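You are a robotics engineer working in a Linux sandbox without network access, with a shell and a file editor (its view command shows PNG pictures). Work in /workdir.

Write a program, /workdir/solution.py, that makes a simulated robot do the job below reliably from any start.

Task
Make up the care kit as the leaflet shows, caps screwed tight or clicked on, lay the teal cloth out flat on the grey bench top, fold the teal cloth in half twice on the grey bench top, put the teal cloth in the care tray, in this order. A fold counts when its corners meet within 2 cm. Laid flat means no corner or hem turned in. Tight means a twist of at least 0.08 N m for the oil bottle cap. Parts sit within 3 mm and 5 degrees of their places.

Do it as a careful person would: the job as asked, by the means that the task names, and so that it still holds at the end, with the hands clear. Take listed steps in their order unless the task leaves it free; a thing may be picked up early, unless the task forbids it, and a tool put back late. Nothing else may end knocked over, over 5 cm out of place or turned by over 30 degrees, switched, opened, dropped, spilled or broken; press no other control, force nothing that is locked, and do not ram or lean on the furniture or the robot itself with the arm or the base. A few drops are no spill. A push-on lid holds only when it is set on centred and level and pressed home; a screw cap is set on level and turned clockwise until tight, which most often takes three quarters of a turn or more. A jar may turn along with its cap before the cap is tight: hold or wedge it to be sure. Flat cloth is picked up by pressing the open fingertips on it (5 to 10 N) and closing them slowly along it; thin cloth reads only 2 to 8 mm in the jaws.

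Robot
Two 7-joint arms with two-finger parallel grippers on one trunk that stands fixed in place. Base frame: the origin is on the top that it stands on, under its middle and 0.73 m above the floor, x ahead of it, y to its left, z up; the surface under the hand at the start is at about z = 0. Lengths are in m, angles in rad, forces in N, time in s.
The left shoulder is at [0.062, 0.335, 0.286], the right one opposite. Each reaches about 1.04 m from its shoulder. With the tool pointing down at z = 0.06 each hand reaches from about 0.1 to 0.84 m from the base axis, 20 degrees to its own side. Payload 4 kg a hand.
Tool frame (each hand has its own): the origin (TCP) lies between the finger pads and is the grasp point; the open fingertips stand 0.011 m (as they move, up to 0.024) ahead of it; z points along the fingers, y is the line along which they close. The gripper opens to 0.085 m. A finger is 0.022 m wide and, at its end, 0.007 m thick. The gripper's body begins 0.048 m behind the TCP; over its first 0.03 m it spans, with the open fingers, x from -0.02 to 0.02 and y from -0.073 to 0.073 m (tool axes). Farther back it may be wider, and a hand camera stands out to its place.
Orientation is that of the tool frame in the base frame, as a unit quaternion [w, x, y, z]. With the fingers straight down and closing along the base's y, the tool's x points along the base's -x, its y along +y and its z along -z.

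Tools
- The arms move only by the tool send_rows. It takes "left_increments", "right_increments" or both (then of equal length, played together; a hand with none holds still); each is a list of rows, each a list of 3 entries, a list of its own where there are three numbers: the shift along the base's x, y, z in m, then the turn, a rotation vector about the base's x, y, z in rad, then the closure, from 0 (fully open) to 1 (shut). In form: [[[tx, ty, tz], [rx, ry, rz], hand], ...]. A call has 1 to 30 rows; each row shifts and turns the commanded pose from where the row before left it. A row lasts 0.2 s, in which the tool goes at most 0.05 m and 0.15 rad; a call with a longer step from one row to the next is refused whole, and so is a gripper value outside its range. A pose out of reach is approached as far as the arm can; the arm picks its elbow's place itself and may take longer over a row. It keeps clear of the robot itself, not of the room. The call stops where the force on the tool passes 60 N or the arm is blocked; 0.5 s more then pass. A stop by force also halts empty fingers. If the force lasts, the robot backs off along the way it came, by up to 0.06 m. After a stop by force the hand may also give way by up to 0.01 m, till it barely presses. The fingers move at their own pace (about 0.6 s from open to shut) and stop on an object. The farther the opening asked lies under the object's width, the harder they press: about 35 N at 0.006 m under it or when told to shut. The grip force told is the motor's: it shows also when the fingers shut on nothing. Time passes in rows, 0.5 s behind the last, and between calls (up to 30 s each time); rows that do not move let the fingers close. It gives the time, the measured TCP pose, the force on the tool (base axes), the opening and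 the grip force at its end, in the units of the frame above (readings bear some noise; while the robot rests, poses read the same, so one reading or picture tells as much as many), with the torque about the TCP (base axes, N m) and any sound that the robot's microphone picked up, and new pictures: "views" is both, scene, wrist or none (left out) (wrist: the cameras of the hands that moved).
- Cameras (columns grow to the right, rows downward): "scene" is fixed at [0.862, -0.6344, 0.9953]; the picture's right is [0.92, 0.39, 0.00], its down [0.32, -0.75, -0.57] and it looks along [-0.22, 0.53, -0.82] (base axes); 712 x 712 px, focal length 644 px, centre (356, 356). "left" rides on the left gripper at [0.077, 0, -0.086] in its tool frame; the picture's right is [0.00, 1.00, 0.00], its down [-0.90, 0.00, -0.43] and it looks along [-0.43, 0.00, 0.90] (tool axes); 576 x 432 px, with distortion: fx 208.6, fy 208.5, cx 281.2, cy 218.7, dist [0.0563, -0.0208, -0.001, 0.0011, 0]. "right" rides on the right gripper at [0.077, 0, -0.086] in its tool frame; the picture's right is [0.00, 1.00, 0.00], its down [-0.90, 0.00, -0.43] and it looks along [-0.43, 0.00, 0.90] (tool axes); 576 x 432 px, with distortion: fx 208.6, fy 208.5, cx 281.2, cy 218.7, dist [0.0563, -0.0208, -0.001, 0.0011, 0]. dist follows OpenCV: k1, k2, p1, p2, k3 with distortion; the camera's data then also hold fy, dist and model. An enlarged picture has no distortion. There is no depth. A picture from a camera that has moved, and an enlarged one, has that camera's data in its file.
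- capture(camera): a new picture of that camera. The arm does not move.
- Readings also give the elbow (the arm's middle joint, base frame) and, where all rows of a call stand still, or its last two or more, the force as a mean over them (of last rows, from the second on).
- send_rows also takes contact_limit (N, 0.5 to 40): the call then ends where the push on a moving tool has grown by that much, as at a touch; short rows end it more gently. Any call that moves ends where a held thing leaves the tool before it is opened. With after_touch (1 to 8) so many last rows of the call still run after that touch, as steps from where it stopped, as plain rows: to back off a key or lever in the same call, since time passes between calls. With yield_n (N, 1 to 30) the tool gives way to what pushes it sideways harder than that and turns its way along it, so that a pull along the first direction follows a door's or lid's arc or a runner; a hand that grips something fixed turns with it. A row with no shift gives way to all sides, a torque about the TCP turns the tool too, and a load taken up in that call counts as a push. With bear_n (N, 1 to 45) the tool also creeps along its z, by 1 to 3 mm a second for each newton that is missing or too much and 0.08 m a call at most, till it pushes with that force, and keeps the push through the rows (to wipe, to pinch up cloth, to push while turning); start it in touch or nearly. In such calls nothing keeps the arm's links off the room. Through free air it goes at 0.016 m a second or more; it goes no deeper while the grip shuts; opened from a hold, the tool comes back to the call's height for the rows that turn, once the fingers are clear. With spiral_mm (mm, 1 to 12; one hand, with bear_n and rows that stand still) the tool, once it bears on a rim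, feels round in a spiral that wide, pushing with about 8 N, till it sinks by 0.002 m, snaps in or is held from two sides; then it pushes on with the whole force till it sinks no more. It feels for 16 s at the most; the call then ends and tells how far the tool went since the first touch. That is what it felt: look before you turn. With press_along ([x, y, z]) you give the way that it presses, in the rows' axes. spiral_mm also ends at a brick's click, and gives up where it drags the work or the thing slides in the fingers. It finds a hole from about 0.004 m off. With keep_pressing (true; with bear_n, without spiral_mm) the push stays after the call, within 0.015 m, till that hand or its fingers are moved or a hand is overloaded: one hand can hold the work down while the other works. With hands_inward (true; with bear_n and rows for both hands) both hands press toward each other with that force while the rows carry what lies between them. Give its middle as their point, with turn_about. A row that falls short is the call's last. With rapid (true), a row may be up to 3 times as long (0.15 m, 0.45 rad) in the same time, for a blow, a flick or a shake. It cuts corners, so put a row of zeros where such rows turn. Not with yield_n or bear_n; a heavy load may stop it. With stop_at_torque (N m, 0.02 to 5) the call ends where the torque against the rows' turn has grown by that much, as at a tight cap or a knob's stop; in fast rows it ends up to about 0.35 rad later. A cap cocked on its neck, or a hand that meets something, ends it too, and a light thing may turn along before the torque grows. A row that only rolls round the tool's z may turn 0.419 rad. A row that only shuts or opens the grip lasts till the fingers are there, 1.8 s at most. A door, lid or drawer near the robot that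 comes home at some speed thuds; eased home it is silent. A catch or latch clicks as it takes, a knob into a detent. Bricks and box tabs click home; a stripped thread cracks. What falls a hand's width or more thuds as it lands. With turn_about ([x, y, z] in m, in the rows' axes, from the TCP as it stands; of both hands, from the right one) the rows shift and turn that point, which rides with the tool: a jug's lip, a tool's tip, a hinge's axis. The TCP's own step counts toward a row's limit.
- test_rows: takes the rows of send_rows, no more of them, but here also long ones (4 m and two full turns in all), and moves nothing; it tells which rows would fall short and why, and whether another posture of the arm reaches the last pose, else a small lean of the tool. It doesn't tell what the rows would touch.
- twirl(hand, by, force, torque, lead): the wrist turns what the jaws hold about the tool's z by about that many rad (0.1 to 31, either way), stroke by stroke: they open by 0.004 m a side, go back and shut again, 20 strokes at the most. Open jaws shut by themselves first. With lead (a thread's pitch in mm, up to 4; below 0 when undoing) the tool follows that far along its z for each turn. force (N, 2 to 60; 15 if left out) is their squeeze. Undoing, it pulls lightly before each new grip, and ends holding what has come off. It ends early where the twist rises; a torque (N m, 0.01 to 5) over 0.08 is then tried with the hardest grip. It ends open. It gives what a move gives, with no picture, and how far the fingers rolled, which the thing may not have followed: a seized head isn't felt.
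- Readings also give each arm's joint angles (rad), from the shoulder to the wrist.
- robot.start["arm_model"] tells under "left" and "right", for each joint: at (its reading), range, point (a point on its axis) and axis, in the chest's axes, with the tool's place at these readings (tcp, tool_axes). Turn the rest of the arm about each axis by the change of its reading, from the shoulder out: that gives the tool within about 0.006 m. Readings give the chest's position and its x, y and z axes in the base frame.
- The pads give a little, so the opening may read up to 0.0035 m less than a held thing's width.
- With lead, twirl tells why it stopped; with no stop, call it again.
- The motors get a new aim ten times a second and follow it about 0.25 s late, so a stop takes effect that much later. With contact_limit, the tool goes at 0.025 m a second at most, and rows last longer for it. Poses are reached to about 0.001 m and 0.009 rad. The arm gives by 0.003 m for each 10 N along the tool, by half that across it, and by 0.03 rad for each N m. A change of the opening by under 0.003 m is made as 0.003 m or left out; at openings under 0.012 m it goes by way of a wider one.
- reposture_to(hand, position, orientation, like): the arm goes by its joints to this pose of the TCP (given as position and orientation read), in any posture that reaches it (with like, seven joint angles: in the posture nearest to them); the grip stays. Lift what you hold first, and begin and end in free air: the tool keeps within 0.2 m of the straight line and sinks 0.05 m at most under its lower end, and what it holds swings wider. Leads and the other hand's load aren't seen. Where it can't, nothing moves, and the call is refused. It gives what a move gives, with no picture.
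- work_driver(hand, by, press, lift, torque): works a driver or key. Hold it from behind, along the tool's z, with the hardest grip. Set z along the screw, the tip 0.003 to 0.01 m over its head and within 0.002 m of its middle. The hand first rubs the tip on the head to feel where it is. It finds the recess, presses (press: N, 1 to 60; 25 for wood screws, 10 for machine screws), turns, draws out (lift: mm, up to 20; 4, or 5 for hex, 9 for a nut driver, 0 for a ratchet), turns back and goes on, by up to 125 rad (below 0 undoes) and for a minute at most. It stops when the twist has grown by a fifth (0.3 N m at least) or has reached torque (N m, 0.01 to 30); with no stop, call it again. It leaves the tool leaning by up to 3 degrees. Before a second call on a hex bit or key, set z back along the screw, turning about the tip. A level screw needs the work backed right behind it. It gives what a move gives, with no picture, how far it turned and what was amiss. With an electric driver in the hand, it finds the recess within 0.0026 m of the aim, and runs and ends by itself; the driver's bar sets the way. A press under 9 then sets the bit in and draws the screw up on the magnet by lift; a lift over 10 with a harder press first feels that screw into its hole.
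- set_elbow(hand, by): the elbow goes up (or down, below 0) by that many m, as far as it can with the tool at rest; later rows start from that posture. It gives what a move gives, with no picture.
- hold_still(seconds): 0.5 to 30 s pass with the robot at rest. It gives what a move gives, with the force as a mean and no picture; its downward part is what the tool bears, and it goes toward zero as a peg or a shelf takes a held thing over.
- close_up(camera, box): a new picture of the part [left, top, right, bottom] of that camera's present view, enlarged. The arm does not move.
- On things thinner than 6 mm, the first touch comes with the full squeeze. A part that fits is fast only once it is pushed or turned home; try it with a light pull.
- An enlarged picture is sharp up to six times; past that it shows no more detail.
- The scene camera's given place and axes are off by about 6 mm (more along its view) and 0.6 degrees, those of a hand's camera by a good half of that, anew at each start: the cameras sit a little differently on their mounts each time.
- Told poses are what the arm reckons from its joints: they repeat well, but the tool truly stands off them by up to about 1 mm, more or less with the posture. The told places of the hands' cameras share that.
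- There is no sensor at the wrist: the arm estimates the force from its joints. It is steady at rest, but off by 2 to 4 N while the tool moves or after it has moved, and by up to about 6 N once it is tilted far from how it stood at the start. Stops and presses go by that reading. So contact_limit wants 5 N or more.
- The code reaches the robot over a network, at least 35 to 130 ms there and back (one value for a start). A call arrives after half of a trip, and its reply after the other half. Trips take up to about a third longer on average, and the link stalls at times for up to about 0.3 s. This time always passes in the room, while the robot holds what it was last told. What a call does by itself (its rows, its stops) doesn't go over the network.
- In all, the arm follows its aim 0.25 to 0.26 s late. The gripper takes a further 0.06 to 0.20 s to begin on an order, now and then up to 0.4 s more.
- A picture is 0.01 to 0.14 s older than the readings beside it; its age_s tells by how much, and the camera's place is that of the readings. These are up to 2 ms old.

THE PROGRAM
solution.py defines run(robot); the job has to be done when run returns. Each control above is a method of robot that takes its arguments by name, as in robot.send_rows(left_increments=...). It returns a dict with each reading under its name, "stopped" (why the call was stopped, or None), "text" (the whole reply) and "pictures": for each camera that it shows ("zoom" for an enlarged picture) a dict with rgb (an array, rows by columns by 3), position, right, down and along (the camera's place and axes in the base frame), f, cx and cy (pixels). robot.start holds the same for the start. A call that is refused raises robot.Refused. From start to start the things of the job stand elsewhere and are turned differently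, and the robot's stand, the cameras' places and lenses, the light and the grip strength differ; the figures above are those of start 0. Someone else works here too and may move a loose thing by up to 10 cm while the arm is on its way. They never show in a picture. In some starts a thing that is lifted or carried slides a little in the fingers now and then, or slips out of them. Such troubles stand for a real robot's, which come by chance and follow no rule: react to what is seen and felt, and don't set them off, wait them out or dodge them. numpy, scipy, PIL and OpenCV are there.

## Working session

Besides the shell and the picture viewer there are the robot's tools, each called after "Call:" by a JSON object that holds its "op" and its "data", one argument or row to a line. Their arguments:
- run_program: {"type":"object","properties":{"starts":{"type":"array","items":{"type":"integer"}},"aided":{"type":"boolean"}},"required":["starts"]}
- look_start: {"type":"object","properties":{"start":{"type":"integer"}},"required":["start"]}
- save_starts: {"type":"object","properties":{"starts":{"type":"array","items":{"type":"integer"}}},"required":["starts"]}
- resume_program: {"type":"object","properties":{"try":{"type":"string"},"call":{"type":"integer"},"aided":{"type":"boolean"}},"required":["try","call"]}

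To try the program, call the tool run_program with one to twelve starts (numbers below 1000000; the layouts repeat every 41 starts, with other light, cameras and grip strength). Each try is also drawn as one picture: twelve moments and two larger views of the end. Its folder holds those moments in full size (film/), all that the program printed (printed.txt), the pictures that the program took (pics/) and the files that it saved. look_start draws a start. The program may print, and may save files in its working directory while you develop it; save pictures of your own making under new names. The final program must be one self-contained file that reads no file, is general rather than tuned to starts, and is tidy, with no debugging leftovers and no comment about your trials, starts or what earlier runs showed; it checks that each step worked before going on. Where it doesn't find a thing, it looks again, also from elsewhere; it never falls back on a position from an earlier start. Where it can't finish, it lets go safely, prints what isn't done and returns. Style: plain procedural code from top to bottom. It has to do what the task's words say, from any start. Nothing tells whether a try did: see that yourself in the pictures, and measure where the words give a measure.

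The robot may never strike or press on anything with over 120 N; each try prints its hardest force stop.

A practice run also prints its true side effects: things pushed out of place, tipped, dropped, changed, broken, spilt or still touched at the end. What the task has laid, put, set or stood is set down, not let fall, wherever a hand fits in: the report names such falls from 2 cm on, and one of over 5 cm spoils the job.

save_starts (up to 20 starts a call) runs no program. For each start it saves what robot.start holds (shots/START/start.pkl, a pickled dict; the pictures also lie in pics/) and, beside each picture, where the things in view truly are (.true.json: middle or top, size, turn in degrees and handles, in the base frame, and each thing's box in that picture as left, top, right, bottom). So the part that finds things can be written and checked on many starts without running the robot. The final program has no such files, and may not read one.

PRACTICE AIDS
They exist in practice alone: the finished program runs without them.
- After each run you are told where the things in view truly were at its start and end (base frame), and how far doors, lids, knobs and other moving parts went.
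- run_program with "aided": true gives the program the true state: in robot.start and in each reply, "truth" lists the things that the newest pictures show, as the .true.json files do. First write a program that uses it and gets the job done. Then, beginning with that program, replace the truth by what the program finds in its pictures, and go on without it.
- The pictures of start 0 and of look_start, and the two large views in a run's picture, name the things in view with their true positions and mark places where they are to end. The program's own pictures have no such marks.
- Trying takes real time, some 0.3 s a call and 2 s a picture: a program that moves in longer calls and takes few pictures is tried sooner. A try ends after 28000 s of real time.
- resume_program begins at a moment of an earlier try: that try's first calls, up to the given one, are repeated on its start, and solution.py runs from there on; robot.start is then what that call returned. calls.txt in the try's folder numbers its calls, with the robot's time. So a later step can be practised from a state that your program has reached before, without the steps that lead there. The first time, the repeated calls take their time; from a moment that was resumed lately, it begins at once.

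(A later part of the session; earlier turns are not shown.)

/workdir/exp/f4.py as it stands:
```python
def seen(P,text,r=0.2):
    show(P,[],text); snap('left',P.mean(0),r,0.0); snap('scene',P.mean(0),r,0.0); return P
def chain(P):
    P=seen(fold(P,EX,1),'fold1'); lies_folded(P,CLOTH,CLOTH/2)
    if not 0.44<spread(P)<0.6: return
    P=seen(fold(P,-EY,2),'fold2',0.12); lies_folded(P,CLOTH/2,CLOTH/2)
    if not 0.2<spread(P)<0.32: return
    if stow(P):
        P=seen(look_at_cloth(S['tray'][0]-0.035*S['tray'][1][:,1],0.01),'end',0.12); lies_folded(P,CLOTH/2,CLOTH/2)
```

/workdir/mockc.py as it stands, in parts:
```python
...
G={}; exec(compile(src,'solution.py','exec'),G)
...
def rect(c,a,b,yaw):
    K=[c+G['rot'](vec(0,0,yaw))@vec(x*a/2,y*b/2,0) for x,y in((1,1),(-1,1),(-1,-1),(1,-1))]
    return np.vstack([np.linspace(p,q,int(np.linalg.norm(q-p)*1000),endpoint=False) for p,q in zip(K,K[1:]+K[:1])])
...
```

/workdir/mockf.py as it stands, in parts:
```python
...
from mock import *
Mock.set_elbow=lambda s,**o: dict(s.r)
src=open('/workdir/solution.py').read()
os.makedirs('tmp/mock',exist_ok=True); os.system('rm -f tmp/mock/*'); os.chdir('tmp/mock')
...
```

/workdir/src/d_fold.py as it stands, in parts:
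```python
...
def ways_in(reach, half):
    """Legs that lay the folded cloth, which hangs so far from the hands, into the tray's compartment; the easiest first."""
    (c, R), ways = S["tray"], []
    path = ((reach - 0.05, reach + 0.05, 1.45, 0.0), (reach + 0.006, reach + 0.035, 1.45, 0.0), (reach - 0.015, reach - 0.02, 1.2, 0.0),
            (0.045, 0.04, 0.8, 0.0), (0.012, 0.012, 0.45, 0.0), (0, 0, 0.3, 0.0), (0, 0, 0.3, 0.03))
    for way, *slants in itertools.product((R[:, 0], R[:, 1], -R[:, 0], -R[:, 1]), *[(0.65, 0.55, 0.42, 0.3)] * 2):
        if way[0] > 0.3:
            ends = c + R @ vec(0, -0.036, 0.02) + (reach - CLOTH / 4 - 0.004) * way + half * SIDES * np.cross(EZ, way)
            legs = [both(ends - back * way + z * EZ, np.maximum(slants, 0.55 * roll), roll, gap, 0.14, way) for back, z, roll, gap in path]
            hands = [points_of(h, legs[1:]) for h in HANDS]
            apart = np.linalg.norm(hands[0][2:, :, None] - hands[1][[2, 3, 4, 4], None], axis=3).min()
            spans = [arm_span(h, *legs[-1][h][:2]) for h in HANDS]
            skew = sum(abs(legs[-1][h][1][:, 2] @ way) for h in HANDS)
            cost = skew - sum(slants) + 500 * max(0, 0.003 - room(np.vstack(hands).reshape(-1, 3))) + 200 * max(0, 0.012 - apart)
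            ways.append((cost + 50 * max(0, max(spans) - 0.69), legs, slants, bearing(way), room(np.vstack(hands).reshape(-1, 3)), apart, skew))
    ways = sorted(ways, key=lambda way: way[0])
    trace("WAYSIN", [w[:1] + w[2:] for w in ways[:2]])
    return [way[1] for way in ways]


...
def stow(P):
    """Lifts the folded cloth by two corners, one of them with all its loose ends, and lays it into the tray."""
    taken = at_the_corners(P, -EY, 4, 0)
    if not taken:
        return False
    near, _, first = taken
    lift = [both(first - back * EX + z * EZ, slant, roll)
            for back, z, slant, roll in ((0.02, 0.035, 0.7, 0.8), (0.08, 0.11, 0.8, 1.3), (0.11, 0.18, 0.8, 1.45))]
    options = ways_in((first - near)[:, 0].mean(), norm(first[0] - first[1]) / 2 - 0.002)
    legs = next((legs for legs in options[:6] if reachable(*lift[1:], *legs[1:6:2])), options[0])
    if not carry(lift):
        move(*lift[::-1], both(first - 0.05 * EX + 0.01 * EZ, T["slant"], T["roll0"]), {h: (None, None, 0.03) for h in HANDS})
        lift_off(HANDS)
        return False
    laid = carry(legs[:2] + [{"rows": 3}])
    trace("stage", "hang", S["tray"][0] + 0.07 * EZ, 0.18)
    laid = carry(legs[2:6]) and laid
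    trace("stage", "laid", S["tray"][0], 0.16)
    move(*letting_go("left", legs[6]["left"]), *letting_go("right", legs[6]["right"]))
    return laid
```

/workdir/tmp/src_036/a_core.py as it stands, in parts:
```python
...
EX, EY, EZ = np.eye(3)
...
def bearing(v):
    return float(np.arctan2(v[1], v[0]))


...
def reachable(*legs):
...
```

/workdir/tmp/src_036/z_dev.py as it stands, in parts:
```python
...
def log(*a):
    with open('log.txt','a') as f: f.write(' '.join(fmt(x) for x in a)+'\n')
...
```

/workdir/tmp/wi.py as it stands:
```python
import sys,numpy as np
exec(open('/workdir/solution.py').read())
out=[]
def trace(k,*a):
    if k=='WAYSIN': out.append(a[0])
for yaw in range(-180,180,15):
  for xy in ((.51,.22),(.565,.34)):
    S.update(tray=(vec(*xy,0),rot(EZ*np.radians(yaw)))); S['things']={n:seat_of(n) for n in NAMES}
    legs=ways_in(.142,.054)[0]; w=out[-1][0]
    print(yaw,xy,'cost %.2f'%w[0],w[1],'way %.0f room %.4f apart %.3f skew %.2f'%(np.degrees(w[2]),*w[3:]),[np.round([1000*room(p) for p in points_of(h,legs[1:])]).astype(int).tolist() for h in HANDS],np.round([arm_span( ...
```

```bash
cd /workdir && sed -i 's/        if way\[0\] > 0.3:/        if -2.1 < bearing(way) < 1.2:/; s/\*\[(0.65, 0.55, 0.42, 0.3)\] \* 2):/(0.65, 0.55, 0.42, 0.3, 0.17), (0.65, 0.55, 0.42, 0.3)):/' src/d_fold.py && ./build.sh exp/f4.py exp/f5.py && python3 tmp/wi.py | awk '$1>=120||$1<=-150||($1>=-30&&$1<=30)' | cut -c1-170
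```

```text
2079 solution.py
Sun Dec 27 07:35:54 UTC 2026
-180 (0.51, 0.22) cost -0.88 [0.65, 0.55] way -90 room 0.0040 apart 0.049 skew 0.00 [[162, 109, 36, 14, 6, 4], [89, 106, 37, 18, 7, 7]] [0.7  0.58]
-180 (0.565, 0.34) cost 0.12 [0.65, 0.42] way -90 room 0.0013 apart 0.034 skew 0.00 [[120, 111, 37, 13, 2, 1], [29, 15, 1, 13, 6, 2]] [0.7 0.7]
-165 (0.51, 0.22) cost -0.88 [0.65, 0.55] way -75 room 0.0027 apart 0.053 skew 0.00 [[160, 108, 35, 15, 5, 3], [92, 93, 37, 18, 7, 7]] [0.69 0.53]
-165 (0.565, 0.34) cost 6.95 [0.42, 0.65] way -75 room -0.0130 apart 0.038 skew 0.00 [[100, 110, 37, 13, 1, 2], [0, -13, 35, 14, 2, 2]] [0.68 0.65]
-150 (0.51, 0.22) cost -0.94 [0.65, 0.65] way -60 room 0.0023 apart 0.063 skew 0.00 [[144, 108, 35, 14, 2, 2], [87, 88, 35, 14, 2, 2]] [0.67 0.48]
-150 (0.565, 0.34) cost -0.91 [0.65, 0.55] way -60 room 0.0065 apart 0.040 skew 0.09 [[72, 66, 37, 19, 8, 7], [105, 88, 37, 18, 7, 7]] [0.69 0.63]
-30 (0.51, 0.22) cost -0.85 [0.3, 0.55] way -30 room 0.0055 apart 0.018 skew 0.00 [[92, 50, 22, 17, 6, 6], [93, 95, 37, 18, 7, 7]] [0.56 0.48]
-30 (0.565, 0.34) cost -0.85 [0.3, 0.55] way -30 room 0.0055 apart 0.018 skew 0.00 [[67, 50, 22, 17, 6, 6], [137, 108, 37, 18, 7, 7]] [0.62 0.6 ]
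-15 (0.51, 0.22) cost -1.10 [0.55, 0.55] way -105 room 0.0040 apart 0.042 skew 0.00 [[111, 82, 37, 18, 7, 7], [79, 47, 37, 12, 4, 7]] [0.68 0.56]
-15 (0.565, 0.34) cost -0.85 [0.3, 0.55] way -15 room 0.0055 apart 0.018 skew 0.00 [[92, 50, 22, 17, 6, 6], [154, 108, 37, 18, 7, 7]] [0.6  0.65]
0 (0.51, 0.22) cost -0.97 [0.42, 0.55] way -90 room 0.0065 apart 0.028 skew 0.00 [[110, 81, 37, 21, 10, 10], [80, 47, 37, 18, 7, 7]] [0.66 0.51]
0 (0.565, 0.34) cost -0.59 [0.3, 0.65] way 0 room 0.0023 apart 0.028 skew 0.00 [[92, 50, 22, 17, 6, 6], [159, 108, 35, 14, 2, 2]] [0.58 0.69]
15 (0.51, 0.22) cost -0.97 [0.42, 0.55] way -75 room 0.0065 apart 0.028 skew 0.00 [[109, 81, 37, 21, 10, 10], [80, 47, 37, 18, 7, 7]] [0.67 0.48]
15 (0.565, 0.34) cost -0.85 [0.3, 0.55] way -75 room 0.0065 apart 0.018 skew 0.00 [[109, 81, 37, 22, 11, 11], [80, 47, 37, 18, 7, 7]] [0.67 0.61]
30 (0.51, 0.22) cost -1.05 [0.55, 0.55] way -60 room 0.0065 apart 0.042 skew 0.00 [[108, 81, 37, 18, 7, 7], [80, 47, 37, 18, 7, 7]] [0.69 0.48]
30 (0.565, 0.34) cost -0.85 [0.3, 0.55] way -60 room 0.0065 apart 0.018 skew 0.00 [[106, 81, 37, 22, 11, 11], [80, 47, 37, 18, 7, 7]] [0.68 0.6 ]
120 (0.51, 0.22) cost -0.68 [0.55, 0.65] way 30 room 0.0046 apart 0.043 skew 0.20 [[108, 81, 37, 18, 7, 7], [80, 47, 36, 17, 5, 5]] [0.44 0.7 ]
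120 (0.565, 0.34) cost 1.99 [0.55, 0.65] way 30 room 0.0060 apart 0.039 skew 0.43 [[108, 81, 37, 18, 7, 7], [79, 47, 37, 19, 6, 6]] [0.54 0.75]
135 (0.51, 0.22) cost -0.55 [0.55, 0.65] way 45 room 0.0065 apart 0.032 skew 0.34 [[108, 81, 37, 18, 7, 7], [80, 47, 37, 20, 8, 8]] [0.38 0.7 ]
135 (0.565, 0.34) cost 5.00 [0.55, 0.65] way 45 room 0.0065 apart 0.032 skew 0.37 [[108, 81, 37, 18, 7, 7], [79, 46, 37, 20, 8, 8]] [0.48 0.81]
150 (0.51, 0.22) cost -1.09 [0.65, 0.55] way -120 room 0.0030 apart 0.052 skew 0.01 [[161, 109, 36, 11, 5, 3], [22, 8, 34, 18, 7, 7]] [0.69 0.68]
150 (0.565, 0.34) cost 3.75 [0.65, 0.3] way -120 room -0.0005 apart 0.067 skew 0.29 [[160, 110, 37, 8, 5, 2], [101, 71, 27, 10, 0, 0]] [0.69 0.74]
165 (0.51, 0.22) cost 7.57 [0.65, 0.65] way -15 room -0.0147 apart 0.063 skew 0.00 [[122, 107, 35, 14, 2, 2], [120, 67, -4, -10, -13, -15]] [0.6  0.56]
165 (0.565, 0.34) cost 2.45 [0.65, 0.3] way -105 room -0.0012 apart 0.061 skew 0.17 [[155, 111, 36, 8, 4, 0], [75, 49, 17, 8, -1, -1]] [0.7  0.71]
```

```bash
cd /workdir && python3 - <<'E'
p='/workdir/src/d_fold.py'; s=open(p).read()
s=s.replace("(0.65, 0.55, 0.42, 0.3, 0.17), (0.65, 0.55, 0.42, 0.3)):","*[(0.65, 0.55, 0.42, 0.3)] * 2):")
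s=s.replace("cost = skew - sum(slants) +","cost = skew + 0.5 * abs(bearing(way)) - sum(slants) +")
s=s.replace("((reach - 0.05, reach + 0.05, 1.45, 0.0),","((reach - 0.04, reach + 0.11, 1.45, 0.0),")
s=s.replace("(0.11, 0.18, 0.8, 1.45))]","(0.11, 0.18, 0.8, 1.45), (0.13, 0.25, 0.8, 1.45))]")
s=s.replace("reachable(*lift[1:], *legs[1:6:2])","reachable(*lift[1::2], *legs[1:6:2])")
open(p,'w').write(s)
E
./build.sh exp/f4.py exp/f5.py; python3 mockf.py 1.57 0.54 0.28 | cut -c1-200 | tail -4; cat mockc.py | head -30; python3 mockc.py 2>&1 | tail -12 | cut -c1-200
```

```text
2079 solution.py
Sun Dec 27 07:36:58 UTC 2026
CLAMP [[0.7545, 0.0432, 0.003], [0.7565, -0.0653, 0.003]] (0.6761 0.6935)
WAYSIN ((-0.9393 (0.65 0.65) -0.0008 0.0023 0.0599 0.0) (-0.8393 (0.55 0.65) -0.0008 0.0023 0.0487 0.0))
left limit 0.06 middle [ 0.548 -0.03   0.   ] 0.06628274917602539
2.9434499740600586
import sys,os,glob,numpy as np,time
from mock import *
src=open('/workdir/solution.py').read()
os.makedirs('tmp/mock',exist_ok=True); os.system('rm -f tmp/mock/*'); os.chdir('tmp/mock')
G={}; exec(compile(src,'solution.py','exec'),G)
S=G['S']; vec=G['vec']
pics=[f for f in sorted(glob.glob('/workdir/runs/026_start%s/v*.pkl'%sys.argv[2])) if pickle.load(open(f,'rb'))['camera']!='scene'][7:]
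robot=Mock(9,pics); G['dev_begin'](robot)
S['tray']=(vec(0.54,0.29,0),G['rot'](vec(0,0,float(sys.argv[1]))))
S['things']={n:G['seat_of'](n) for n in G['NAMES']}
S['left']['white']=np.array([120,120,120.]); S['trailing']=G['EY']
v=G['snap']('left',vec(.5,0,0),.3,0.0); G['set_white']([v]); robot.k=0
S['sid']=int(sys.argv[2])
t=time.time()
try: G['open_cloth']()
except G['Failed'] as e: print(e)
def rect(c,a,b,yaw):
    K=[c+G['rot'](vec(0,0,yaw))@vec(x*a/2,y*b/2,0) for x,y in((1,1),(-1,1),(-1,-1),(1,-1))]
    return np.vstack([np.linspace(p,q,int(np.linalg.norm(q-p)*1000),endpoint=False) for p,q in zip(K,K[1:]+K[:1])])
m=G['free_middle'](); EX,EY,EZ=np.eye(3); heading=G['heading']
P=rect(m,.283,.285,0.05); G['smooth_out'](P)
P=rect(m,.293,.293,0.05)
print(G['fold'](P,[heading(a+b) for a in (np.pi/2,-np.pi/2) for b in (0.1,-0.1)],(.04,.052),7))
P=rect(m+.03*EY,.293,.148,0.05)
way=EX*np.sign(-S['tray'][1][:,1]@vec(1,0.3,0))
print(G['fold'](P,[way],(.07,),10))
P=rect(m+.03*EY,.148,.148,0.05)
print(G['stow'](P)); print(time.time()-t)
Traceback (most recent call last):
  File "/workdir/mockc.py", line 7, in <module>
    pics=[f for f in sorted(glob.glob('/workdir/runs/026_start%s/v*.pkl'%sys.argv[2])) if pickle.load(open(f,'rb'))['camera']!='scene'][7:]
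                                                                         ~~~~~~~~^^^
IndexError: list index out of range
```

```bash
cd /workdir && python3 - <<'E'
s=open('mockc.py').read()
s=s[:s.index("P=rect(m,.293,.293,0.05)")].replace("src=open","Mock.set_elbow=lambda s,**o: dict(s.r)\nsrc=open",1)+"P=rect(m-.04*EX,.283,.285,0.05); G['smooth_out'](P)\nos.system('grep -E \"^(SLIDE|SMOOTH|BRUSH)\" log.txt | tail -12| cut -c1-200')\n"
open('mockc.py','w').write(s)
E
python3 mockc.py 1.57 7 2>&1 | tail -14 | cut -c1-200
```

```text
SMOOTH 0.0179 3 2 True
SMOOTH 0.0418 2 1 True
SMOOTH 0.0405 2 1 True
SMOOTH 0.0317 2 1 True
SMOOTH 0.0084 1 0 True
BRUSH left [0.4149, -0.1918, 0.0] 0.0153
SMOOTH 0.0165 3 2 True
SMOOTH 0.0077 2 1 True
SMOOTH 0.0128 3 2 True
SMOOTH 0.0126 2 1 True
SMOOTH 0.01 3 2 True
SLIDE -2.8648 [0.5858, -0.0261, 0.0] [0.6295, -0.03, 0.0] ((True 0.244 0.0) (True 0.244 0.0) (True 0.244 0.0)) [-177.1352, 182.8648]
```

Call:
{"op": "run_program", "data": {
  "starts": [1,8,10,12,14,16,17,18,20,21,22,23],
  "aided": true
}}

```text
start 1: the program ran to its end; ended at 296 s after 146 calls; force stops 0; side effects: none; picture: runs/037_start1/film.png
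truly, at the start (base frame, m): care tray middle [0.51, 0.302, 0.015], turned 3.0 degrees; beeswax tin middle [0.644, 0.518, 0.028], turned 90.0 degrees; wood soap bottle middle [0.543, 0.498, 0.054], turned 166.0 degrees; worktop oil bottle middle [0.402, 0.519, 0.05], turned -90.0 degrees; oil bottle cap middle [0.49, 0.476, 0.014], turned 15.0 degrees; soap bottle cap middle [0.587, 0.57, 0.018], turned -74.0 degrees; beeswax tin lid middle [0.566, 0.67, 0.007], turned 134.0 degrees; teal cloth middle [0.559, 0.095, 0.02], its own corners [[0.616, 0.002, 0.002], [0.604, 0.099, 0.007], [0.438, 0.151, 0.004], [0.611, 0.097, 0.008]], 17% lying open; grey bench top top [0.34, 0.162, 0.0], turned 90.0 degrees; care tray top [0.511, 0.267, 0.006], turned 3.0 degrees; worktop care leaflet middle [0.26, 0.162, 0.133], turned 90.0 degrees; beige shorts middle [0.217, 0.605, 0.037], its own corners (two of the hem, then the upper outer ends) [[0.226, 0.656, 0.005], [0.107, 0.649, 0.005], [0.094, 0.54, 0.009], [0.243, 0.515, 0.007]], the middle of its top edge [0.139, 0.586, 0.005], 19% lying open; care goods board middle [0.56, 0.55, 0.004], turned 90.0 degrees; clothes tub middle [0.204, 0.611, 0.03], turned 180.0 degrees
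truly, at the end (base frame, m): care tray middle [0.51, 0.302, 0.015], turned 3.0 degrees; beeswax tin middle [0.644, 0.518, 0.028], turned 90.0 degrees; wood soap bottle middle [0.543, 0.498, 0.054], turned 166.0 degrees; worktop oil bottle middle [0.402, 0.519, 0.05], turned -90.0 degrees; oil bottle cap middle [0.49, 0.476, 0.014], turned 15.0 degrees; soap bottle cap middle [0.587, 0.57, 0.018], turned -74.0 degrees; beeswax tin lid middle [0.566, 0.67, 0.007], turned 134.0 degrees; teal cloth middle [0.562, -0.134, 0.009], its own corners [[0.517, -0.31, 0.008], [0.481, -0.078, 0.018], [0.669, 0.016, 0.005], [0.552, -0.055, 0.019]], 36% lying open; grey bench top top [0.34, 0.162, 0.0], turned 90.0 degrees; care tray top [0.511, 0.267, 0.006], turned 3.0 degrees; worktop care leaflet middle [0.26, 0.162, 0.133], turned 90.0 degrees
truly, parts that move: laser bracket slides from 0 (shut) to 160 (open) mm: -0 at the start, -0 to -0 on the way, -0 at the end

start 8: the program ran to its end; ended at 450 s after 210 calls; force stops 0; side effects: none; picture: runs/037_start8/film.png
truly, at the start (base frame, m): care tray middle [0.539, 0.219, 0.015], turned 31.0 degrees; beeswax tin middle [0.681, 0.454, 0.028], turned -71.0 degrees; wood soap bottle middle [0.605, 0.364, 0.018], turned 179.0 degrees; worktop oil bottle middle [0.476, 0.464, 0.061], turned 90.0 degrees; oil bottle cap middle [0.464, 0.522, 0.017], turned 176.0 degrees; soap bottle cap middle [0.562, 0.613, 0.01], turned -135.0 degrees; beeswax tin lid middle [0.637, 0.571, 0.013], turned -73.0 degrees; teal cloth middle [0.568, 0.038, 0.03], its own corners [[0.606, -0.071, 0.001], [0.582, 0.052, 0.001], [0.492, 0.162, 0.007], [0.615, 0.039, 0.02]], 19% lying open; grey bench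 top top [0.34, 0.113, 0.0], turned 90.0 degrees; care tray top [0.557, 0.189, 0.006], turned 31.0 degrees; worktop care leaflet middle [0.26, 0.112, 0.133], turned 90.0 degrees; care goods board middle [0.56, 0.5, 0.004], turned 90.0 degrees; beige shorts middle [0.217, 0.555, 0.037], its own corners (two of the hem, then the upper outer ends) [[0.226, 0.606, 0.005], [0.107, 0.599, 0.005], [0.094, 0.49, 0.009], [0.244, 0.465, 0.007]], the middle of its top edge [0.139, 0.536, 0.005], 19% lying open; clothes tub middle [0.205, 0.561, 0.03], turned -180.0 degrees; laser bracket middle [0.76, 0.723, 0.311], slid to -0.0 (shut 0.0, open 0.16)
truly, at the end (base frame, m): care tray middle [0.539, 0.219, 0.015], turned 31.0 degrees; beeswax tin middle [0.681, 0.454, 0.028], turned -71.0 degrees; wood soap bottle middle [0.605, 0.364, 0.018], turned 179.0 degrees; worktop oil bottle middle [0.476, 0.464, 0.061], turned 90.0 degrees; oil bottle cap middle [0.464, 0.522, 0.017], turned 176.0 degrees; soap bottle cap middle [0.562, 0.613, 0.01], turned -135.0 degrees; beeswax tin lid middle [0.637, 0.571, 0.013], turned -73.0 degrees; teal cloth middle [0.554, 0.171, 0.011], its own corners [[0.529, 0.085, 0.014], [0.532, 0.082, 0.007], [0.522, 0.084, 0.009], [0.525, 0.08, 0.009]], 26% lying open; grey bench top top [0.34, 0.113, 0.0], turned 90.0 degrees; care tray top [0.557, 0.189, 0.006], turned 31.0 degrees; worktop care leaflet middle [0.26, 0.112, 0.133], turned 90.0 degrees
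truly, parts that move: laser bracket slides from 0 (shut) to 160 (open) mm: -0 at the start, -0 to -0 on the way, -0 at the end; laser pole crank turns from 0 (shut) to 2880 (open) degrees: -0 at the start, -0 to -0 on the way, -0 at the end; pilot drill battery release button slides from 0 (shut) to 4 (open) mm: -0 at the start, -0 to -0 on the way, -0 at the end

start 10: the program ran to its end; ended at 505 s after 255 calls; force stops 0; side effects: none; picture: runs/037_start10/film.png
truly, at the start (base frame, m): care tray middle [0.54, 0.288, 0.015], turned 63.0 degrees; beeswax tin middle [0.671, 0.487, 0.028], turned 104.0 degrees; wood soap bottle middle [0.547, 0.495, 0.054], turned 35.0 degrees; worktop oil bottle middle [0.401, 0.506, 0.052], turned -91.0 degrees; oil bottle cap middle [0.429, 0.596, 0.014], turned -126.0 degrees; soap bottle cap middle [0.585, 0.589, 0.018], turned -153.0 degrees; beeswax tin lid middle [0.615, 0.667, 0.007], turned 3.0 degrees; teal cloth middle [0.499, 0.055, 0.018], its own corners [[0.555, -0.057, 0.005], [0.519, 0.048, 0.001], [0.397, 0.102, 0.001], [0.512, 0.039, 0.048]], 20% lying open; grey bench top top [0.34, 0.163, 0.0], turned 90.0 degrees; care tray top [0.571, 0.272, 0.006], turned 63.0 degrees; worktop care leaflet middle [0.26, 0.162, 0.133], turned 90.0 degrees; care goods board middle [0.559, 0.545, 0.004], turned 86.0 degrees; laser bracket middle [0.76, 0.773, 0.311], slid to -0.0 (shut 0.0, open 0.16); beige shorts middle [0.216, 0.605, 0.037], its own corners (two of the hem, then the upper outer ends) [[0.226, 0.656, 0.005], [0.105, 0.649, 0.005], [0.093, 0.54, 0.009], [0.243, 0.515, 0.007]], the middle of its top edge [0.138, 0.587, 0.005], 19% lying open; clothes tub middle [0.204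, 0.611, 0.03], turned 180.0 degrees
truly, at the end (base frame, m): care tray middle [0.541, 0.264, 0.015], turned 59.0 degrees; beeswax tin middle [0.671, 0.487, 0.028], turned 104.0 degrees; wood soap bottle middle [0.547, 0.495, 0.054], turned 35.0 degrees; worktop oil bottle middle [0.401, 0.506, 0.052], turned -91.0 degrees; oil bottle cap middle [0.429, 0.596, 0.014], turned -126.0 degrees; soap bottle cap middle [0.585, 0.589, 0.018], turned -153.0 degrees; beeswax tin lid middle [0.615, 0.667, 0.007], turned 3.0 degrees; teal cloth middle [0.571, 0.233, 0.013], its own corners [[0.585, 0.136, 0.024], [0.599, 0.15, 0.014], [0.592, 0.15, 0.016], [0.589, 0.151, 0.017]], 25% lying open; grey bench top top [0.34, 0.163, 0.0], turned 90.0 degrees; care tray top [0.571, 0.246, 0.006], turned 59.0 degrees; worktop care leaflet middle [0.26, 0.162, 0.133], turned 90.0 degrees
truly, parts that move: laser bracket slides from 0 (shut) to 160 (open) mm: -0 at the start, -0 to -0 on the way, -0 at the end

start 12: the program ran to its end; ended at 435 s after 213 calls; force stops 0; side effects: none; picture: runs/037_start12/film.png
truly, at the start (base frame, m): care tray middle [0.516, 0.238, 0.015], turned -85.0 degrees; beeswax tin middle [0.689, 0.518, 0.026], turned 75.0 degrees; wood soap bottle middle [0.526, 0.443, 0.054], turned 168.0 degrees; worktop oil bottle middle [0.62, 0.442, 0.061], turned 21.0 degrees; oil bottle cap middle [0.456, 0.483, 0.017], turned 159.0 degrees; soap bottle cap middle [0.6, 0.614, 0.01], turned -81.0 degrees; beeswax tin lid middle [0.537, 0.541, 0.015], turned -49.0 degrees; teal cloth middle [0.502, -0.002, 0.02], its own corners [[0.537, -0.11, 0.001], [0.511, -0.012, 0.002], [0.402, 0.063, 0.001], [0.544, -0.01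, 0.04]], 19% lying open; grey bench top top [0.34, 0.113, 0.0], turned 90.0 degrees; care tray top [0.481, 0.235, 0.006], turned -85.0 degrees; worktop care leaflet middle [0.26, 0.112, 0.133], turned 90.0 degrees; care goods board middle [0.552, 0.497, 0.004], turned 88.0 degrees; beige shorts middle [0.217, 0.555, 0.037], its own corners (two of the hem, then the upper outer ends) [[0.226, 0.606, 0.005], [0.107, 0.599, 0.005], [0.094, 0.49, 0.009], [0.244, 0.465, 0.007]], the middle of its top edge [0.139, 0.536, 0.005], 19% lying open; clothes tub middle [0.205, 0.561, 0.03], turned -180.0 degrees; laser bracket middle [0.76, 0.723, 0.311], slid to -0.0 (shut 0.0, open 0.16)
truly, at the end (base frame, m): care tray middle [0.516, 0.238, 0.015], turned -85.0 degrees; beeswax tin middle [0.689, 0.518, 0.026], turned 75.0 degrees; wood soap bottle middle [0.526, 0.443, 0.054], turned 168.0 degrees; worktop oil bottle middle [0.62, 0.442, 0.061], turned 21.0 degrees; oil bottle cap middle [0.456, 0.483, 0.017], turned 159.0 degrees; soap bottle cap middle [0.6, 0.614, 0.01], turned -81.0 degrees; beeswax tin lid middle [0.537, 0.541, 0.015], turned -49.0 degrees; teal cloth middle [0.497, 0.223, 0.013], its own corners [[0.564, 0.162, 0.02], [0.557, 0.162, 0.007], [0.56, 0.162, 0.009], [0.551, 0.171, 0.009]], 24% lying open; grey bench top top [0.34, 0.113, 0.0], turned 90.0 degrees; care tray top [0.481, 0.235, 0.006], turned -85.0 degrees; worktop care leaflet middle [0.26, 0.112, 0.133], turned 90.0 degrees; care goods board middle [0.552, 0.497, 0.004], turned 88.0 degrees
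truly, parts that move: laser bracket slides from 0 (shut) to 160 (open) mm: -0 at the start, -0 to -0 on the way, -0 at the end; laser pole crank turns from 0 (shut) to 2880 (open) degrees: -0 at the start, -0 to -0 on the way, -0 at the end

start 14: the program ran to its end; ended at 411 s after 198 calls; force stops 0; side effects: none; picture: runs/037_start14/film.png
truly, at the start (base frame, m): care tray middle [0.543, 0.292, 0.015], turned 92.0 degrees; beeswax tin middle [0.683, 0.454, 0.028], turned -80.0 degrees; wood soap bottle middle [0.56, 0.464, 0.054], turned 90.0 degrees; worktop oil bottle middle [0.476, 0.464, 0.061], turned 90.0 degrees; oil bottle cap middle [0.483, 0.576, 0.013], turned 5.0 degrees; soap bottle cap middle [0.612, 0.542, 0.018], turned -115.0 degrees; beeswax tin lid middle [0.62, 0.62, 0.007], turned -136.0 degrees; teal cloth middle [0.583, 0.059, 0.02], its own corners [[0.635, -0.045, 0.002], [0.607, 0.063, 0.004], [0.471, 0.118, 0.001], [0.634, 0.059, 0.049]], 19% lying open; grey bench top top [0.34, 0.113, 0.0], turned 90.0 degrees; care tray top [0.578, 0.293, 0.006], turned 92.0 degrees; worktop care leaflet middle [0.26, 0.112, 0.133], turned 90.0 degrees; care goods board middle [0.56, 0.5, 0.004], turned 90.0 degrees; beige shorts middle [0.217, 0.555, 0.037], its own corners (two of the hem, then the upper outer ends) [[0.226, 0.606, 0.005], [0.107, 0.599, 0.005], [0.094, 0.49, 0.009], [0.244, 0.465, 0.007]], the middle of its top edge [0.139, 0.536, 0.005], 19% lying open; clothes tub middle [0.205, 0.561, 0.03], turned -180.0 degrees; laser bracket middle [0.76, 0.723, 0.311], slid to -0.0 (shut 0.0, open 0.16)
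truly, at the end (base frame, m): care tray middle [0.543, 0.292, 0.015], turned 92.0 degrees; beeswax tin middle [0.683, 0.454, 0.028], turned -80.0 degrees; wood soap bottle middle [0.56, 0.464, 0.054], turned 90.0 degrees; worktop oil bottle middle [0.476, 0.464, 0.061], turned 90.0 degrees; oil bottle cap middle [0.483, 0.576, 0.013], turned 5.0 degrees; soap bottle cap middle [0.612, 0.542, 0.018], turned -115.0 degrees; beeswax tin lid middle [0.62, 0.62, 0.007], turned -136.0 degrees; teal cloth middle [0.592, 0.284, 0.009], its own corners [[0.658, 0.215, 0.023], [0.659, 0.22, 0.013], [0.663, 0.22, 0.007], [0.656, 0.217, 0.023]], 26% lying open; grey bench top top [0.34, 0.113, 0.0], turned 90.0 degrees; care tray top [0.578, 0.293, 0.006], turned 92.0 degrees; worktop care leaflet middle [0.26, 0.112, 0.133], turned 90.0 degrees; care goods board middle [0.56, 0.5, 0.004], turned 90.0 degrees
truly, parts that move: laser bracket slides from 0 (shut) to 160 (open) mm: -0 at the start, -0 to -0 on the way, -0 at the end; laser pole crank turns from 0 (shut) to 2880 (open) degrees: -0 at the start, -0 to -0 on the way, -0 at the end

start 16: the program ran to its end; ended at 392 s after 191 calls; force stops 0; side effects: none; picture: runs/037_start16/film.png
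truly, at the start (base frame, m): care tray middle [0.536, 0.301, 0.015], turned 95.0 degrees; beeswax tin middle [0.698, 0.477, 0.025], turned -30.0 degrees; wood soap bottle middle [0.68, 0.633, 0.018], turned 180.0 degrees; worktop oil bottle middle [0.496, 0.532, 0.061], turned 19.0 degrees; oil bottle cap middle [0.439, 0.52, 0.017], turned -98.0 degrees; soap bottle cap middle [0.609, 0.523, 0.018], turned 36.0 degrees; beeswax tin lid middle [0.587, 0.62, 0.007], turned 120.0 degrees; teal cloth middle [0.468, 0.029, 0.017], its own corners [[0.515, -0.08, 0.003], [0.513, 0.022, 0.001], [0.36, 0.101, 0.001], [0.486, 0.016, 0.039]], 20% lying open; grey bench top top [0.34, 0.112, 0.0], turned 90.0 degrees; care tray top [0.571, 0.304, 0.006], turned 95.0 degrees; worktop care leaflet middle [0.26, 0.112, 0.133], turned 90.0 degrees; care goods board middle [0.56, 0.5, 0.004], turned 90.0 degrees; laser bracket middle [0.76, 0.723, 0.311], slid to -0.0 (shut 0.0, open 0.16); beige shorts middle [0.217, 0.555, 0.037], its own corners (two of the hem, then the upper outer ends) [[0.227, 0.606, 0.005], [0.107, 0.599, 0.005], [0.095, 0.49, 0.009], [0.244, 0.465, 0.007]], the middle of its top edge [0.14, 0.536, 0.005], 19% lying open; clothes tub middle [0.205, 0.561, 0.03], turned 180.0 degrees; laser pole crank middle [0.823, 0.78, 0.2], turned to -0.0 degrees (shut 0.0, open 2880.0)
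truly, at the end (base frame, m): care tray middle [0.536, 0.301, 0.015], turned 95.0 degrees; beeswax tin middle [0.698, 0.477, 0.025], turned -30.0 degrees; wood soap bottle middle [0.68, 0.633, 0.018], turned 180.0 degrees; worktop oil bottle middle [0.496, 0.532, 0.061], turned 19.0 degrees; oil bottle cap middle [0.439, 0.52, 0.017], turned -98.0 degrees; soap bottle cap middle [0.609, 0.523, 0.018], turned 36.0 degrees; beeswax tin lid middle [0.587, 0.62, 0.007], turned 120.0 degrees; teal cloth middle [0.59, 0.292, 0.011], its own corners [[0.654, 0.225, 0.017], [0.645, 0.228, 0.016], [0.649, 0.231, 0.007], [0.65, 0.227, 0.008]], 23% lying open; grey bench top top [0.34, 0.112, 0.0], turned 90.0 degrees; care tray top [0.571, 0.304, 0.006], turned 95.0 degrees; worktop care leaflet middle [0.26, 0.112, 0.133], turned 90.0 degrees; care goods board middle [0.56, 0.5, 0.004], turned 90.0 degrees
truly, parts that move: laser bracket slides from 0 (shut) to 160 (open) mm: -0 at the start, -0 to -0 on the way, -0 at the end; laser pole crank turns from 0 (shut) to 2880 (open) degrees: -0 at the start, -0 to -0 on the way, -0 at the end

start 17: the program ran to its end; ended at 423 s after 197 calls; force stops 0; side effects: none; picture: runs/037_start17/film.png
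truly, at the start (base frame, m): care tray middle [0.514, 0.292, 0.015], turned 91.0 degrees; beeswax tin middle [0.632, 0.471, 0.028], turned 91.0 degrees; wood soap bottle middle [0.669, 0.555, 0.054], turned 100.0 degrees; worktop oil bottle middle [0.454, 0.481, 0.061], turned -176.0 degrees; oil bottle cap middle [0.443, 0.54, 0.017], turned -4.0 degrees; soap bottle cap middle [0.533, 0.616, 0.01], turned -107.0 degrees; beeswax tin lid middle [0.602, 0.539, 0.015], turned 91.0 degrees; teal cloth middle [0.544, 0.003, 0.021], its own corners [[0.566, -0.107, 0.007], [0.53, 0.008, 0.001], [0.449, 0.102, 0.001], [0.596, -0.013, 0.018]], 21% lying open; grey bench top top [0.34, 0.113, 0.0], turned 90.0 degrees; care tray top [0.549, 0.292, 0.006], turned 91.0 degrees; worktop care leaflet middle [0.26, 0.112, 0.133], turned 90.0 degrees; care goods board middle [0.548, 0.502, 0.004], turned 91.0 degrees; beige shorts middle [0.217, 0.555, 0.037], its own corners (two of the hem, then the upper outer ends) [[0.226, 0.606, 0.005], [0.107, 0.599, 0.005], [0.094, 0.49, 0.009], [0.244, 0.465, 0.007]], the middle of its top edge [0.139, 0.536, 0.005], 19% lying open; laser bracket middle [0.76, 0.723, 0.311], slid to -0.0 (shut 0.0, open 0.16); clothes tub middle [0.205, 0.561, 0.03], turned -180.0 degrees; blue quick clamp release tab middle [0.507, 0.941, 0.163], slid to -0.0 (shut 0.0, open 0.004)
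truly, at the end (base frame, m): care tray middle [0.514, 0.292, 0.015], turned 91.0 degrees; beeswax tin middle [0.632, 0.471, 0.028], turned 91.0 degrees; wood soap bottle middle [0.669, 0.555, 0.054], turned 100.0 degrees; worktop oil bottle middle [0.454, 0.481, 0.061], turned -176.0 degrees; oil bottle cap middle [0.443, 0.54, 0.017], turned -4.0 degrees; soap bottle cap middle [0.533, 0.616, 0.01], turned -107.0 degrees; beeswax tin lid middle [0.602, 0.539, 0.015], turned 91.0 degrees; teal cloth middle [0.507, -0.244, 0.011], its own corners [[0.489, -0.224, 0.001], [0.471, -0.187, 0.001], [0.475, -0.161, 0.01], [0.493, -0.208, 0.001]], 23% lying open; grey bench top top [0.34, 0.113, 0.0], turned 90.0 degrees; care tray top [0.549, 0.292, 0.006], turned 91.0 degrees; worktop care leaflet middle [0.261, 0.103, 0.133], turned 91.0 degrees
truly, parts that move: laser bracket slides from 0 (shut) to 160 (open) mm: -0 at the start, -0 to -0 on the way, -0 at the end; blue quick clamp release tab slides from 0 (shut) to 4 (open) mm: -0 at the start, -0 to -0 on the way, -0 at the end; laser pole crank turns from 0 (shut) to 2880 (open) degrees: -0 at the start, -0 to -0 on the way, -0 at the end

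start 18: the program ran to its end; ended at 441 s after 199 calls; force stops 0; side effects: none; picture: runs/037_start18/film.png
truly, at the start (base frame, m): care tray middle [0.558, 0.297, 0.015], turned 85.0 degrees; beeswax tin middle [0.644, 0.468, 0.028], turned 90.0 degrees; wood soap bottle middle [0.56, 0.464, 0.054], turned 90.0 degrees; worktop oil bottle middle [0.476, 0.464, 0.061], turned 90.0 degrees; oil bottle cap middle [0.431, 0.571, 0.013], turned -20.0 degrees; soap bottle cap middle [0.509, 0.607, 0.01], turned 30.0 degrees; beeswax tin lid middle [0.615, 0.536, 0.015], turned 90.0 degrees; teal cloth middle [0.493, -0.006, 0.017], its own corners [[0.53, -0.121, 0.004], [0.524, -0.017, 0.001], [0.397, 0.052, 0.001], [0.462, -0.047, 0.011]], 23% lying open; grey bench top top [0.34, 0.112, 0.0], turned 90.0 degrees; care tray top [0.592, 0.295, 0.006], turned 85.0 degrees; pilot drill battery release button middle [0.272, 0.941, 0.191], slid to -0.0 (shut 0.0, open 0.004); cabinet screwdriver battery release button middle [0.14, 0.931, 0.191], slid to -0.0 (shut 0.0, open 0.004); pilot drill middle [0.269, 1.009, 0.288], turned 2.0 degrees; pilot drill battery middle [0.27, 1.0, 0.176], turned 2.0 degrees; blue quick clamp middle [0.495, 0.934, 0.163], turned 90.0 degrees; cabinet screwdriver battery middle [0.14, 0.99, 0.176], turned 0.0 degrees
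truly, at the end (base frame, m): care tray middle [0.558, 0.297, 0.015], turned 85.0 degrees; beeswax tin middle [0.644, 0.468, 0.028], turned 90.0 degrees; wood soap bottle middle [0.56, 0.464, 0.054], turned 90.0 degrees; worktop oil bottle middle [0.476, 0.464, 0.061], turned 90.0 degrees; oil bottle cap middle [0.431, 0.571, 0.013], turned -20.0 degrees; soap bottle cap middle [0.509, 0.607, 0.01], turned 30.0 degrees; beeswax tin lid middle [0.615, 0.536, 0.015], turned 90.0 degrees; teal cloth middle [0.493, -0.051, 0.007], its own corners [[0.574, -0.088, 0.003], [0.601, -0.067, 0.001], [0.597, -0.031, 0.007], [0.533, -0.026, 0.008]], 28% lying open; grey bench top top [0.34, 0.112, 0.0], turned 90.0 degrees; care tray top [0.592, 0.295, 0.006], turned 85.0 degrees; worktop care leaflet middle [0.26, 0.112, 0.133], turned 90.0 degrees
truly, parts that move: pilot drill battery release button slides from 0 (shut) to 4 (open) mm: -0 at the start, -0 to -0 on the way, -0 at the end; cabinet screwdriver battery release button slides from 0 (shut) to 4 (open) mm: -0 at the start, -0 to -0 on the way, -0 at the end; laser bracket slides from 0 (shut) to 160 (open) mm: -0 at the start, -0 to -0 on the way, -0 at the end; laser pole crank turns from 0 (shut) to 2880 (open) degrees: -0 at the start, -0 to -0 on the way, -0 at the end

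start 20: the program ran to its end; ended at 542 s after 273 calls; force stops 0; side effects: none; picture: runs/037_start20/film.png
truly, at the start (base frame, m): care tray middle [0.536, 0.304, 0.015], turned 94.0 degrees; beeswax tin middle [0.695, 0.575, 0.025], turned -97.0 degrees; wood soap bottle middle [0.56, 0.464, 0.054], turned 90.0 degrees; worktop oil bottle middle [0.492, 0.478, 0.061], turned -172.0 degrees; oil bottle cap middle [0.449, 0.55, 0.017], turned -145.0 degrees; soap bottle cap middle [0.63, 0.489, 0.018], turned -89.0 degrees; beeswax tin lid middle [0.576, 0.613, 0.007], turned -91.0 degrees; teal cloth middle [0.572, 0.08, 0.021], its own corners [[0.626, -0.026, 0.002], [0.597, 0.076, 0.001], [0.461, 0.15, 0.001], [0.617, 0.073, 0.035]], 19% lying open; grey bench top top [0.34, 0.112, 0.0], turned 90.0 degrees; care tray top [0.571, 0.307, 0.006], turned 94.0 degrees; worktop care leaflet middle [0.26, 0.112, 0.133], turned 90.0 degrees; care goods board middle [0.56, 0.5, 0.004], turned 90.0 degrees; laser bracket middle [0.76, 0.723, 0.311], slid to -0.0 (shut 0.0, open 0.16); beige shorts middle [0.217, 0.555, 0.037], its own corners (two of the hem, then the upper outer ends) [[0.227, 0.606, 0.005], [0.107, 0.599, 0.005], [0.095, 0.49, 0.009], [0.244, 0.465, 0.007]], the middle of its top edge [0.14, 0.536, 0.005], 19% lying open; clothes tub middle [0.205, 0.561, 0.03], turned 180.0 degrees; laser pole crank middle [0.823, 0.78, 0.2], turned to -0.0 degrees (shut 0.0, open 2880.0)
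truly, at the end (base frame, m): care tray middle [0.536, 0.304, 0.015], turned 94.0 degrees; beeswax tin middle [0.695, 0.575, 0.025], turned -97.0 degrees; wood soap bottle middle [0.56, 0.464, 0.054], turned 90.0 degrees; worktop oil bottle middle [0.492, 0.478, 0.061], turned -172.0 degrees; oil bottle cap middle [0.449, 0.55, 0.017], turned -145.0 degrees; soap bottle cap middle [0.63, 0.489, 0.018], turned -89.0 degrees; beeswax tin lid middle [0.576, 0.613, 0.007], turned -91.0 degrees; teal cloth middle [0.576, 0.325, 0.018], its own corners [[0.658, 0.229, 0.009], [0.656, 0.226, 0.008], [0.614, 0.304, 0.007], [0.591, 0.4, 0.007]], 30% lying open; grey bench top top [0.34, 0.112, 0.0], turned 90.0 degrees; care tray top [0.571, 0.307, 0.006], turned 94.0 degrees; worktop care leaflet middle [0.26, 0.112, 0.133], turned 90.0 degrees; care goods board middle [0.56, 0.5, 0.004], turned 90.0 degrees
truly, parts that move: laser bracket slides from 0 (shut) to 160 (open) mm: -0 at the start, -0 to -0 on the way, -0 at the end; laser pole crank turns from 0 (shut) to 2880 (open) degrees: -0 at the start, -0 to -0 on the way, -0 at the end; blue quick clamp release tab slides from 0 (shut) to 4 (open) mm: -0 at the start, -0 to -0 on the way, -0 at the end

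start 21: the program ran to its end; ended at 434 s after 215 calls; force stops 0; side effects: none; picture: runs/037_start21/film.png
truly, at the start (base frame, m): care tray middle [0.518, 0.3, 0.015], turned 91.0 degrees; beeswax tin middle [0.648, 0.462, 0.028], turned 92.0 degrees; wood soap bottle middle [0.44, 0.522, 0.054], turned -179.0 degrees; worktop oil bottle middle [0.44, 0.461, 0.061], turned -31.0 degrees; oil bottle cap middle [0.674, 0.529, 0.017], turned 38.0 degrees; soap bottle cap middle [0.517, 0.525, 0.018], turned 75.0 degrees; beeswax tin lid middle [0.53, 0.616, 0.007], turned -102.0 degrees; teal cloth middle [0.577, 0.055, 0.018], its own corners [[0.629, -0.047, 0.001], [0.585, 0.038, 0.001], [0.471, 0.125, 0.001], [0.588, 0.037, 0.045]], 19% lying open; grey bench top top [0.34, 0.113, 0.0], turned 90.0 degrees; care tray top [0.553, 0.301, 0.006], turned 91.0 degrees; worktop care leaflet middle [0.26, 0.112, 0.133], turned 90.0 degrees; care goods board middle [0.563, 0.491, 0.004], turned 92.0 degrees; beige shorts middle [0.217, 0.555, 0.037], its own corners (two of the hem, then the upper outer ends) [[0.226, 0.606, 0.005], [0.107, 0.599, 0.005], [0.094, 0.49, 0.009], [0.244, 0.465, 0.007]], the middle of its top edge [0.139, 0.536, 0.005], 19% lying open; clothes tub middle [0.205, 0.561, 0.03], turned -180.0 degrees; laser bracket middle [0.76, 0.723, 0.311], slid to -0.0 (shut 0.0, open 0.16)
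truly, at the end (base frame, m): care tray middle [0.518, 0.3, 0.015], turned 91.0 degrees; beeswax tin middle [0.648, 0.462, 0.028], turned 92.0 degrees; wood soap bottle middle [0.44, 0.522, 0.054], turned -179.0 degrees; worktop oil bottle middle [0.44, 0.461, 0.061], turned -31.0 degrees; oil bottle cap middle [0.674, 0.529, 0.017], turned 38.0 degrees; soap bottle cap middle [0.517, 0.525, 0.018], turned 75.0 degrees; beeswax tin lid middle [0.53, 0.616, 0.007], turned -102.0 degrees; teal cloth middle [0.686, -0.018, 0.004], its own corners [[0.754, -0.077, -0.002], [0.753, -0.089, -0.007], [0.767, -0.084, 0.002], [0.757, -0.077, -0.004]], 26% lying open; grey bench top top [0.34, 0.113, 0.0], turned 90.0 degrees; care tray top [0.553, 0.301, 0.006], turned 91.0 degrees; worktop care leaflet middle [0.26, 0.112, 0.133], turned 90.0 degrees
truly, parts that move: laser bracket slides from 0 (shut) to 160 (open) mm: -0 at the start, -0 to -0 on the way, -0 at the end; laser pole crank turns from 0 (shut) to 2880 (open) degrees: -0 at the start, -0 to -0 on the way, -0 at the end

start 22: the program ran to its end; ended at 413 s after 195 calls; force stops 0; side effects: none; picture: runs/037_start22/film.png
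truly, at the start (base frame, m): care tray middle [0.557, 0.306, 0.015], turned 93.0 degrees; beeswax tin middle [0.644, 0.468, 0.028], turned 90.0 degrees; wood soap bottle middle [0.56, 0.464, 0.054], turned 90.0 degrees; worktop oil bottle middle [0.447, 0.472, 0.061], turned -156.0 degrees; oil bottle cap middle [0.436, 0.549, 0.017], turned -11.0 degrees; soap bottle cap middle [0.514, 0.61, 0.01], turned 122.0 degrees; beeswax tin lid middle [0.635, 0.622, 0.007], turned -75.0 degrees; teal cloth middle [0.483, 0.005, 0.02], its own corners [[0.537, -0.096, 0.001], [0.504, -0.003, 0.001], [0.382, 0.089, 0.001], [0.527, -0.005, 0.046]], 19% lying open; grey bench top top [0.34, 0.113, 0.0], turned 90.0 degrees; care tray top [0.592, 0.308, 0.006], turned 93.0 degrees; worktop care leaflet middle [0.26, 0.112, 0.133], turned 90.0 degrees; beige shorts middle [0.217, 0.555, 0.037], its own corners (two of the hem, then the upper outer ends) [[0.226, 0.606, 0.005], [0.107, 0.599, 0.005], [0.094, 0.49, 0.009], [0.244, 0.465, 0.007]], the middle of its top edge [0.139, 0.536, 0.005], 19% lying open; care goods board middle [0.56, 0.5, 0.004], turned 90.0 degrees; clothes tub middle [0.205, 0.561, 0.03], turned -180.0 degrees
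truly, at the end (base frame, m): care tray middle [0.557, 0.306, 0.015], turned 93.0 degrees; beeswax tin middle [0.644, 0.468, 0.028], turned 90.0 degrees; wood soap bottle middle [0.56, 0.464, 0.054], turned 90.0 degrees; worktop oil bottle middle [0.447, 0.472, 0.061], turned -156.0 degrees; oil bottle cap middle [0.436, 0.549, 0.017], turned -11.0 degrees; soap bottle cap middle [0.514, 0.61, 0.01], turned 122.0 degrees; beeswax tin lid middle [0.635, 0.622, 0.007], turned -75.0 degrees; teal cloth middle [0.554, 0.051, 0.009], its own corners [[0.584, -0.014, 0.001], [0.55, -0.029, 0.001], [0.538, -0.045, 0.001], [0.596, -0.023, 0.001]], 24% lying open; grey bench top top [0.34, 0.113, 0.0], turned 90.0 degrees; care tray top [0.592, 0.308, 0.006], turned 93.0 degrees; worktop care leaflet middle [0.26, 0.112, 0.133], turned 90.0 degrees
truly, parts that move: laser bracket slides from 0 (shut) to 160 (open) mm: -0 at the start, -0 to -0 on the way, -0 at the end; laser pole crank turns from 0 (shut) to 2880 (open) degrees: -0 at the start, -0 to -0 on the way, -0 at the end

start 23: the program ran to its end; ended at 381 s after 190 calls; force stops 0; side effects: none; picture: runs/037_start23/film.png
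truly, at the start (base frame, m): care tray middle [0.538, 0.301, 0.015], turned 91.0 degrees; beeswax tin middle [0.644, 0.468, 0.028], turned 90.0 degrees; wood soap bottle middle [0.56, 0.464, 0.054], turned 90.0 degrees; worktop oil bottle middle [0.45, 0.459, 0.061], turned 119.0 degrees; oil bottle cap middle [0.426, 0.536, 0.014], turned -88.0 degrees; soap bottle cap middle [0.553, 0.61, 0.01], turned -86.0 degrees; beeswax tin lid middle [0.626, 0.609, 0.007], turned 139.0 degrees; teal cloth middle [0.492, 0.017, 0.02], its own corners [[0.54, -0.094, 0.002], [0.519, 0.012, 0.002], [0.383, 0.1, 0.001], [0.55, 0.008, 0.023]], 20% lying open; grey bench top top [0.34, 0.113, 0.0], turned 90.0 degrees; care tray top [0.573, 0.302, 0.006], turned 91.0 degrees; worktop care leaflet middle [0.26, 0.112, 0.133], turned 90.0 degrees; care goods board middle [0.56, 0.5, 0.004], turned 90.0 degrees; laser bracket middle [0.76, 0.723, 0.311], slid to -0.0 (shut 0.0, open 0.16); beige shorts middle [0.217, 0.555, 0.037], its own corners (two of the hem, then the upper outer ends) [[0.226, 0.606, 0.005], [0.107, 0.599, 0.005], [0.094, 0.49, 0.009], [0.244, 0.465, 0.007]], the middle of its top edge [0.139, 0.536, 0.005], 19% lying open; clothes tub middle [0.205, 0.561, 0.03], turned -180.0 degrees
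truly, at the end (base frame, m): care tray middle [0.538, 0.302, 0.015], turned 91.0 degrees; beeswax tin middle [0.643, 0.473, 0.028], turned 90.0 degrees; wood soap bottle middle [0.56, 0.464, 0.054], turned 90.0 degrees; worktop oil bottle middle [0.45, 0.459, 0.061], turned 119.0 degrees; oil bottle cap middle [0.426, 0.536, 0.014], turned -88.0 degrees; soap bottle cap middle [0.553, 0.61, 0.01], turned -86.0 degrees; beeswax tin lid middle [0.626, 0.609, 0.007], turned 139.0 degrees; teal cloth middle [0.499, 0.007, 0.015], its own corners [[0.551, -0.049, 0.009], [0.589, 0.016, 0.001], [0.586, 0.005, 0.006], [0.513, -0.082, 0.001]], 30% lying open; grey bench top top [0.34, 0.113, 0.0], turned 90.0 degrees; care tray top [0.573, 0.302, 0.006], turned 91.0 degrees; worktop care leaflet middle [0.26, 0.112, 0.133], turned 90.0 degrees
truly, parts that move: laser bracket slides from 0 (shut) to 160 (open) mm: -0 at the start, -0 to -0 on the way, -0 at the end; laser pole crank turns from 0 (shut) to 2880 (open) degrees: -0 at the start, -0 to -0 on the way, -0 at the end
```

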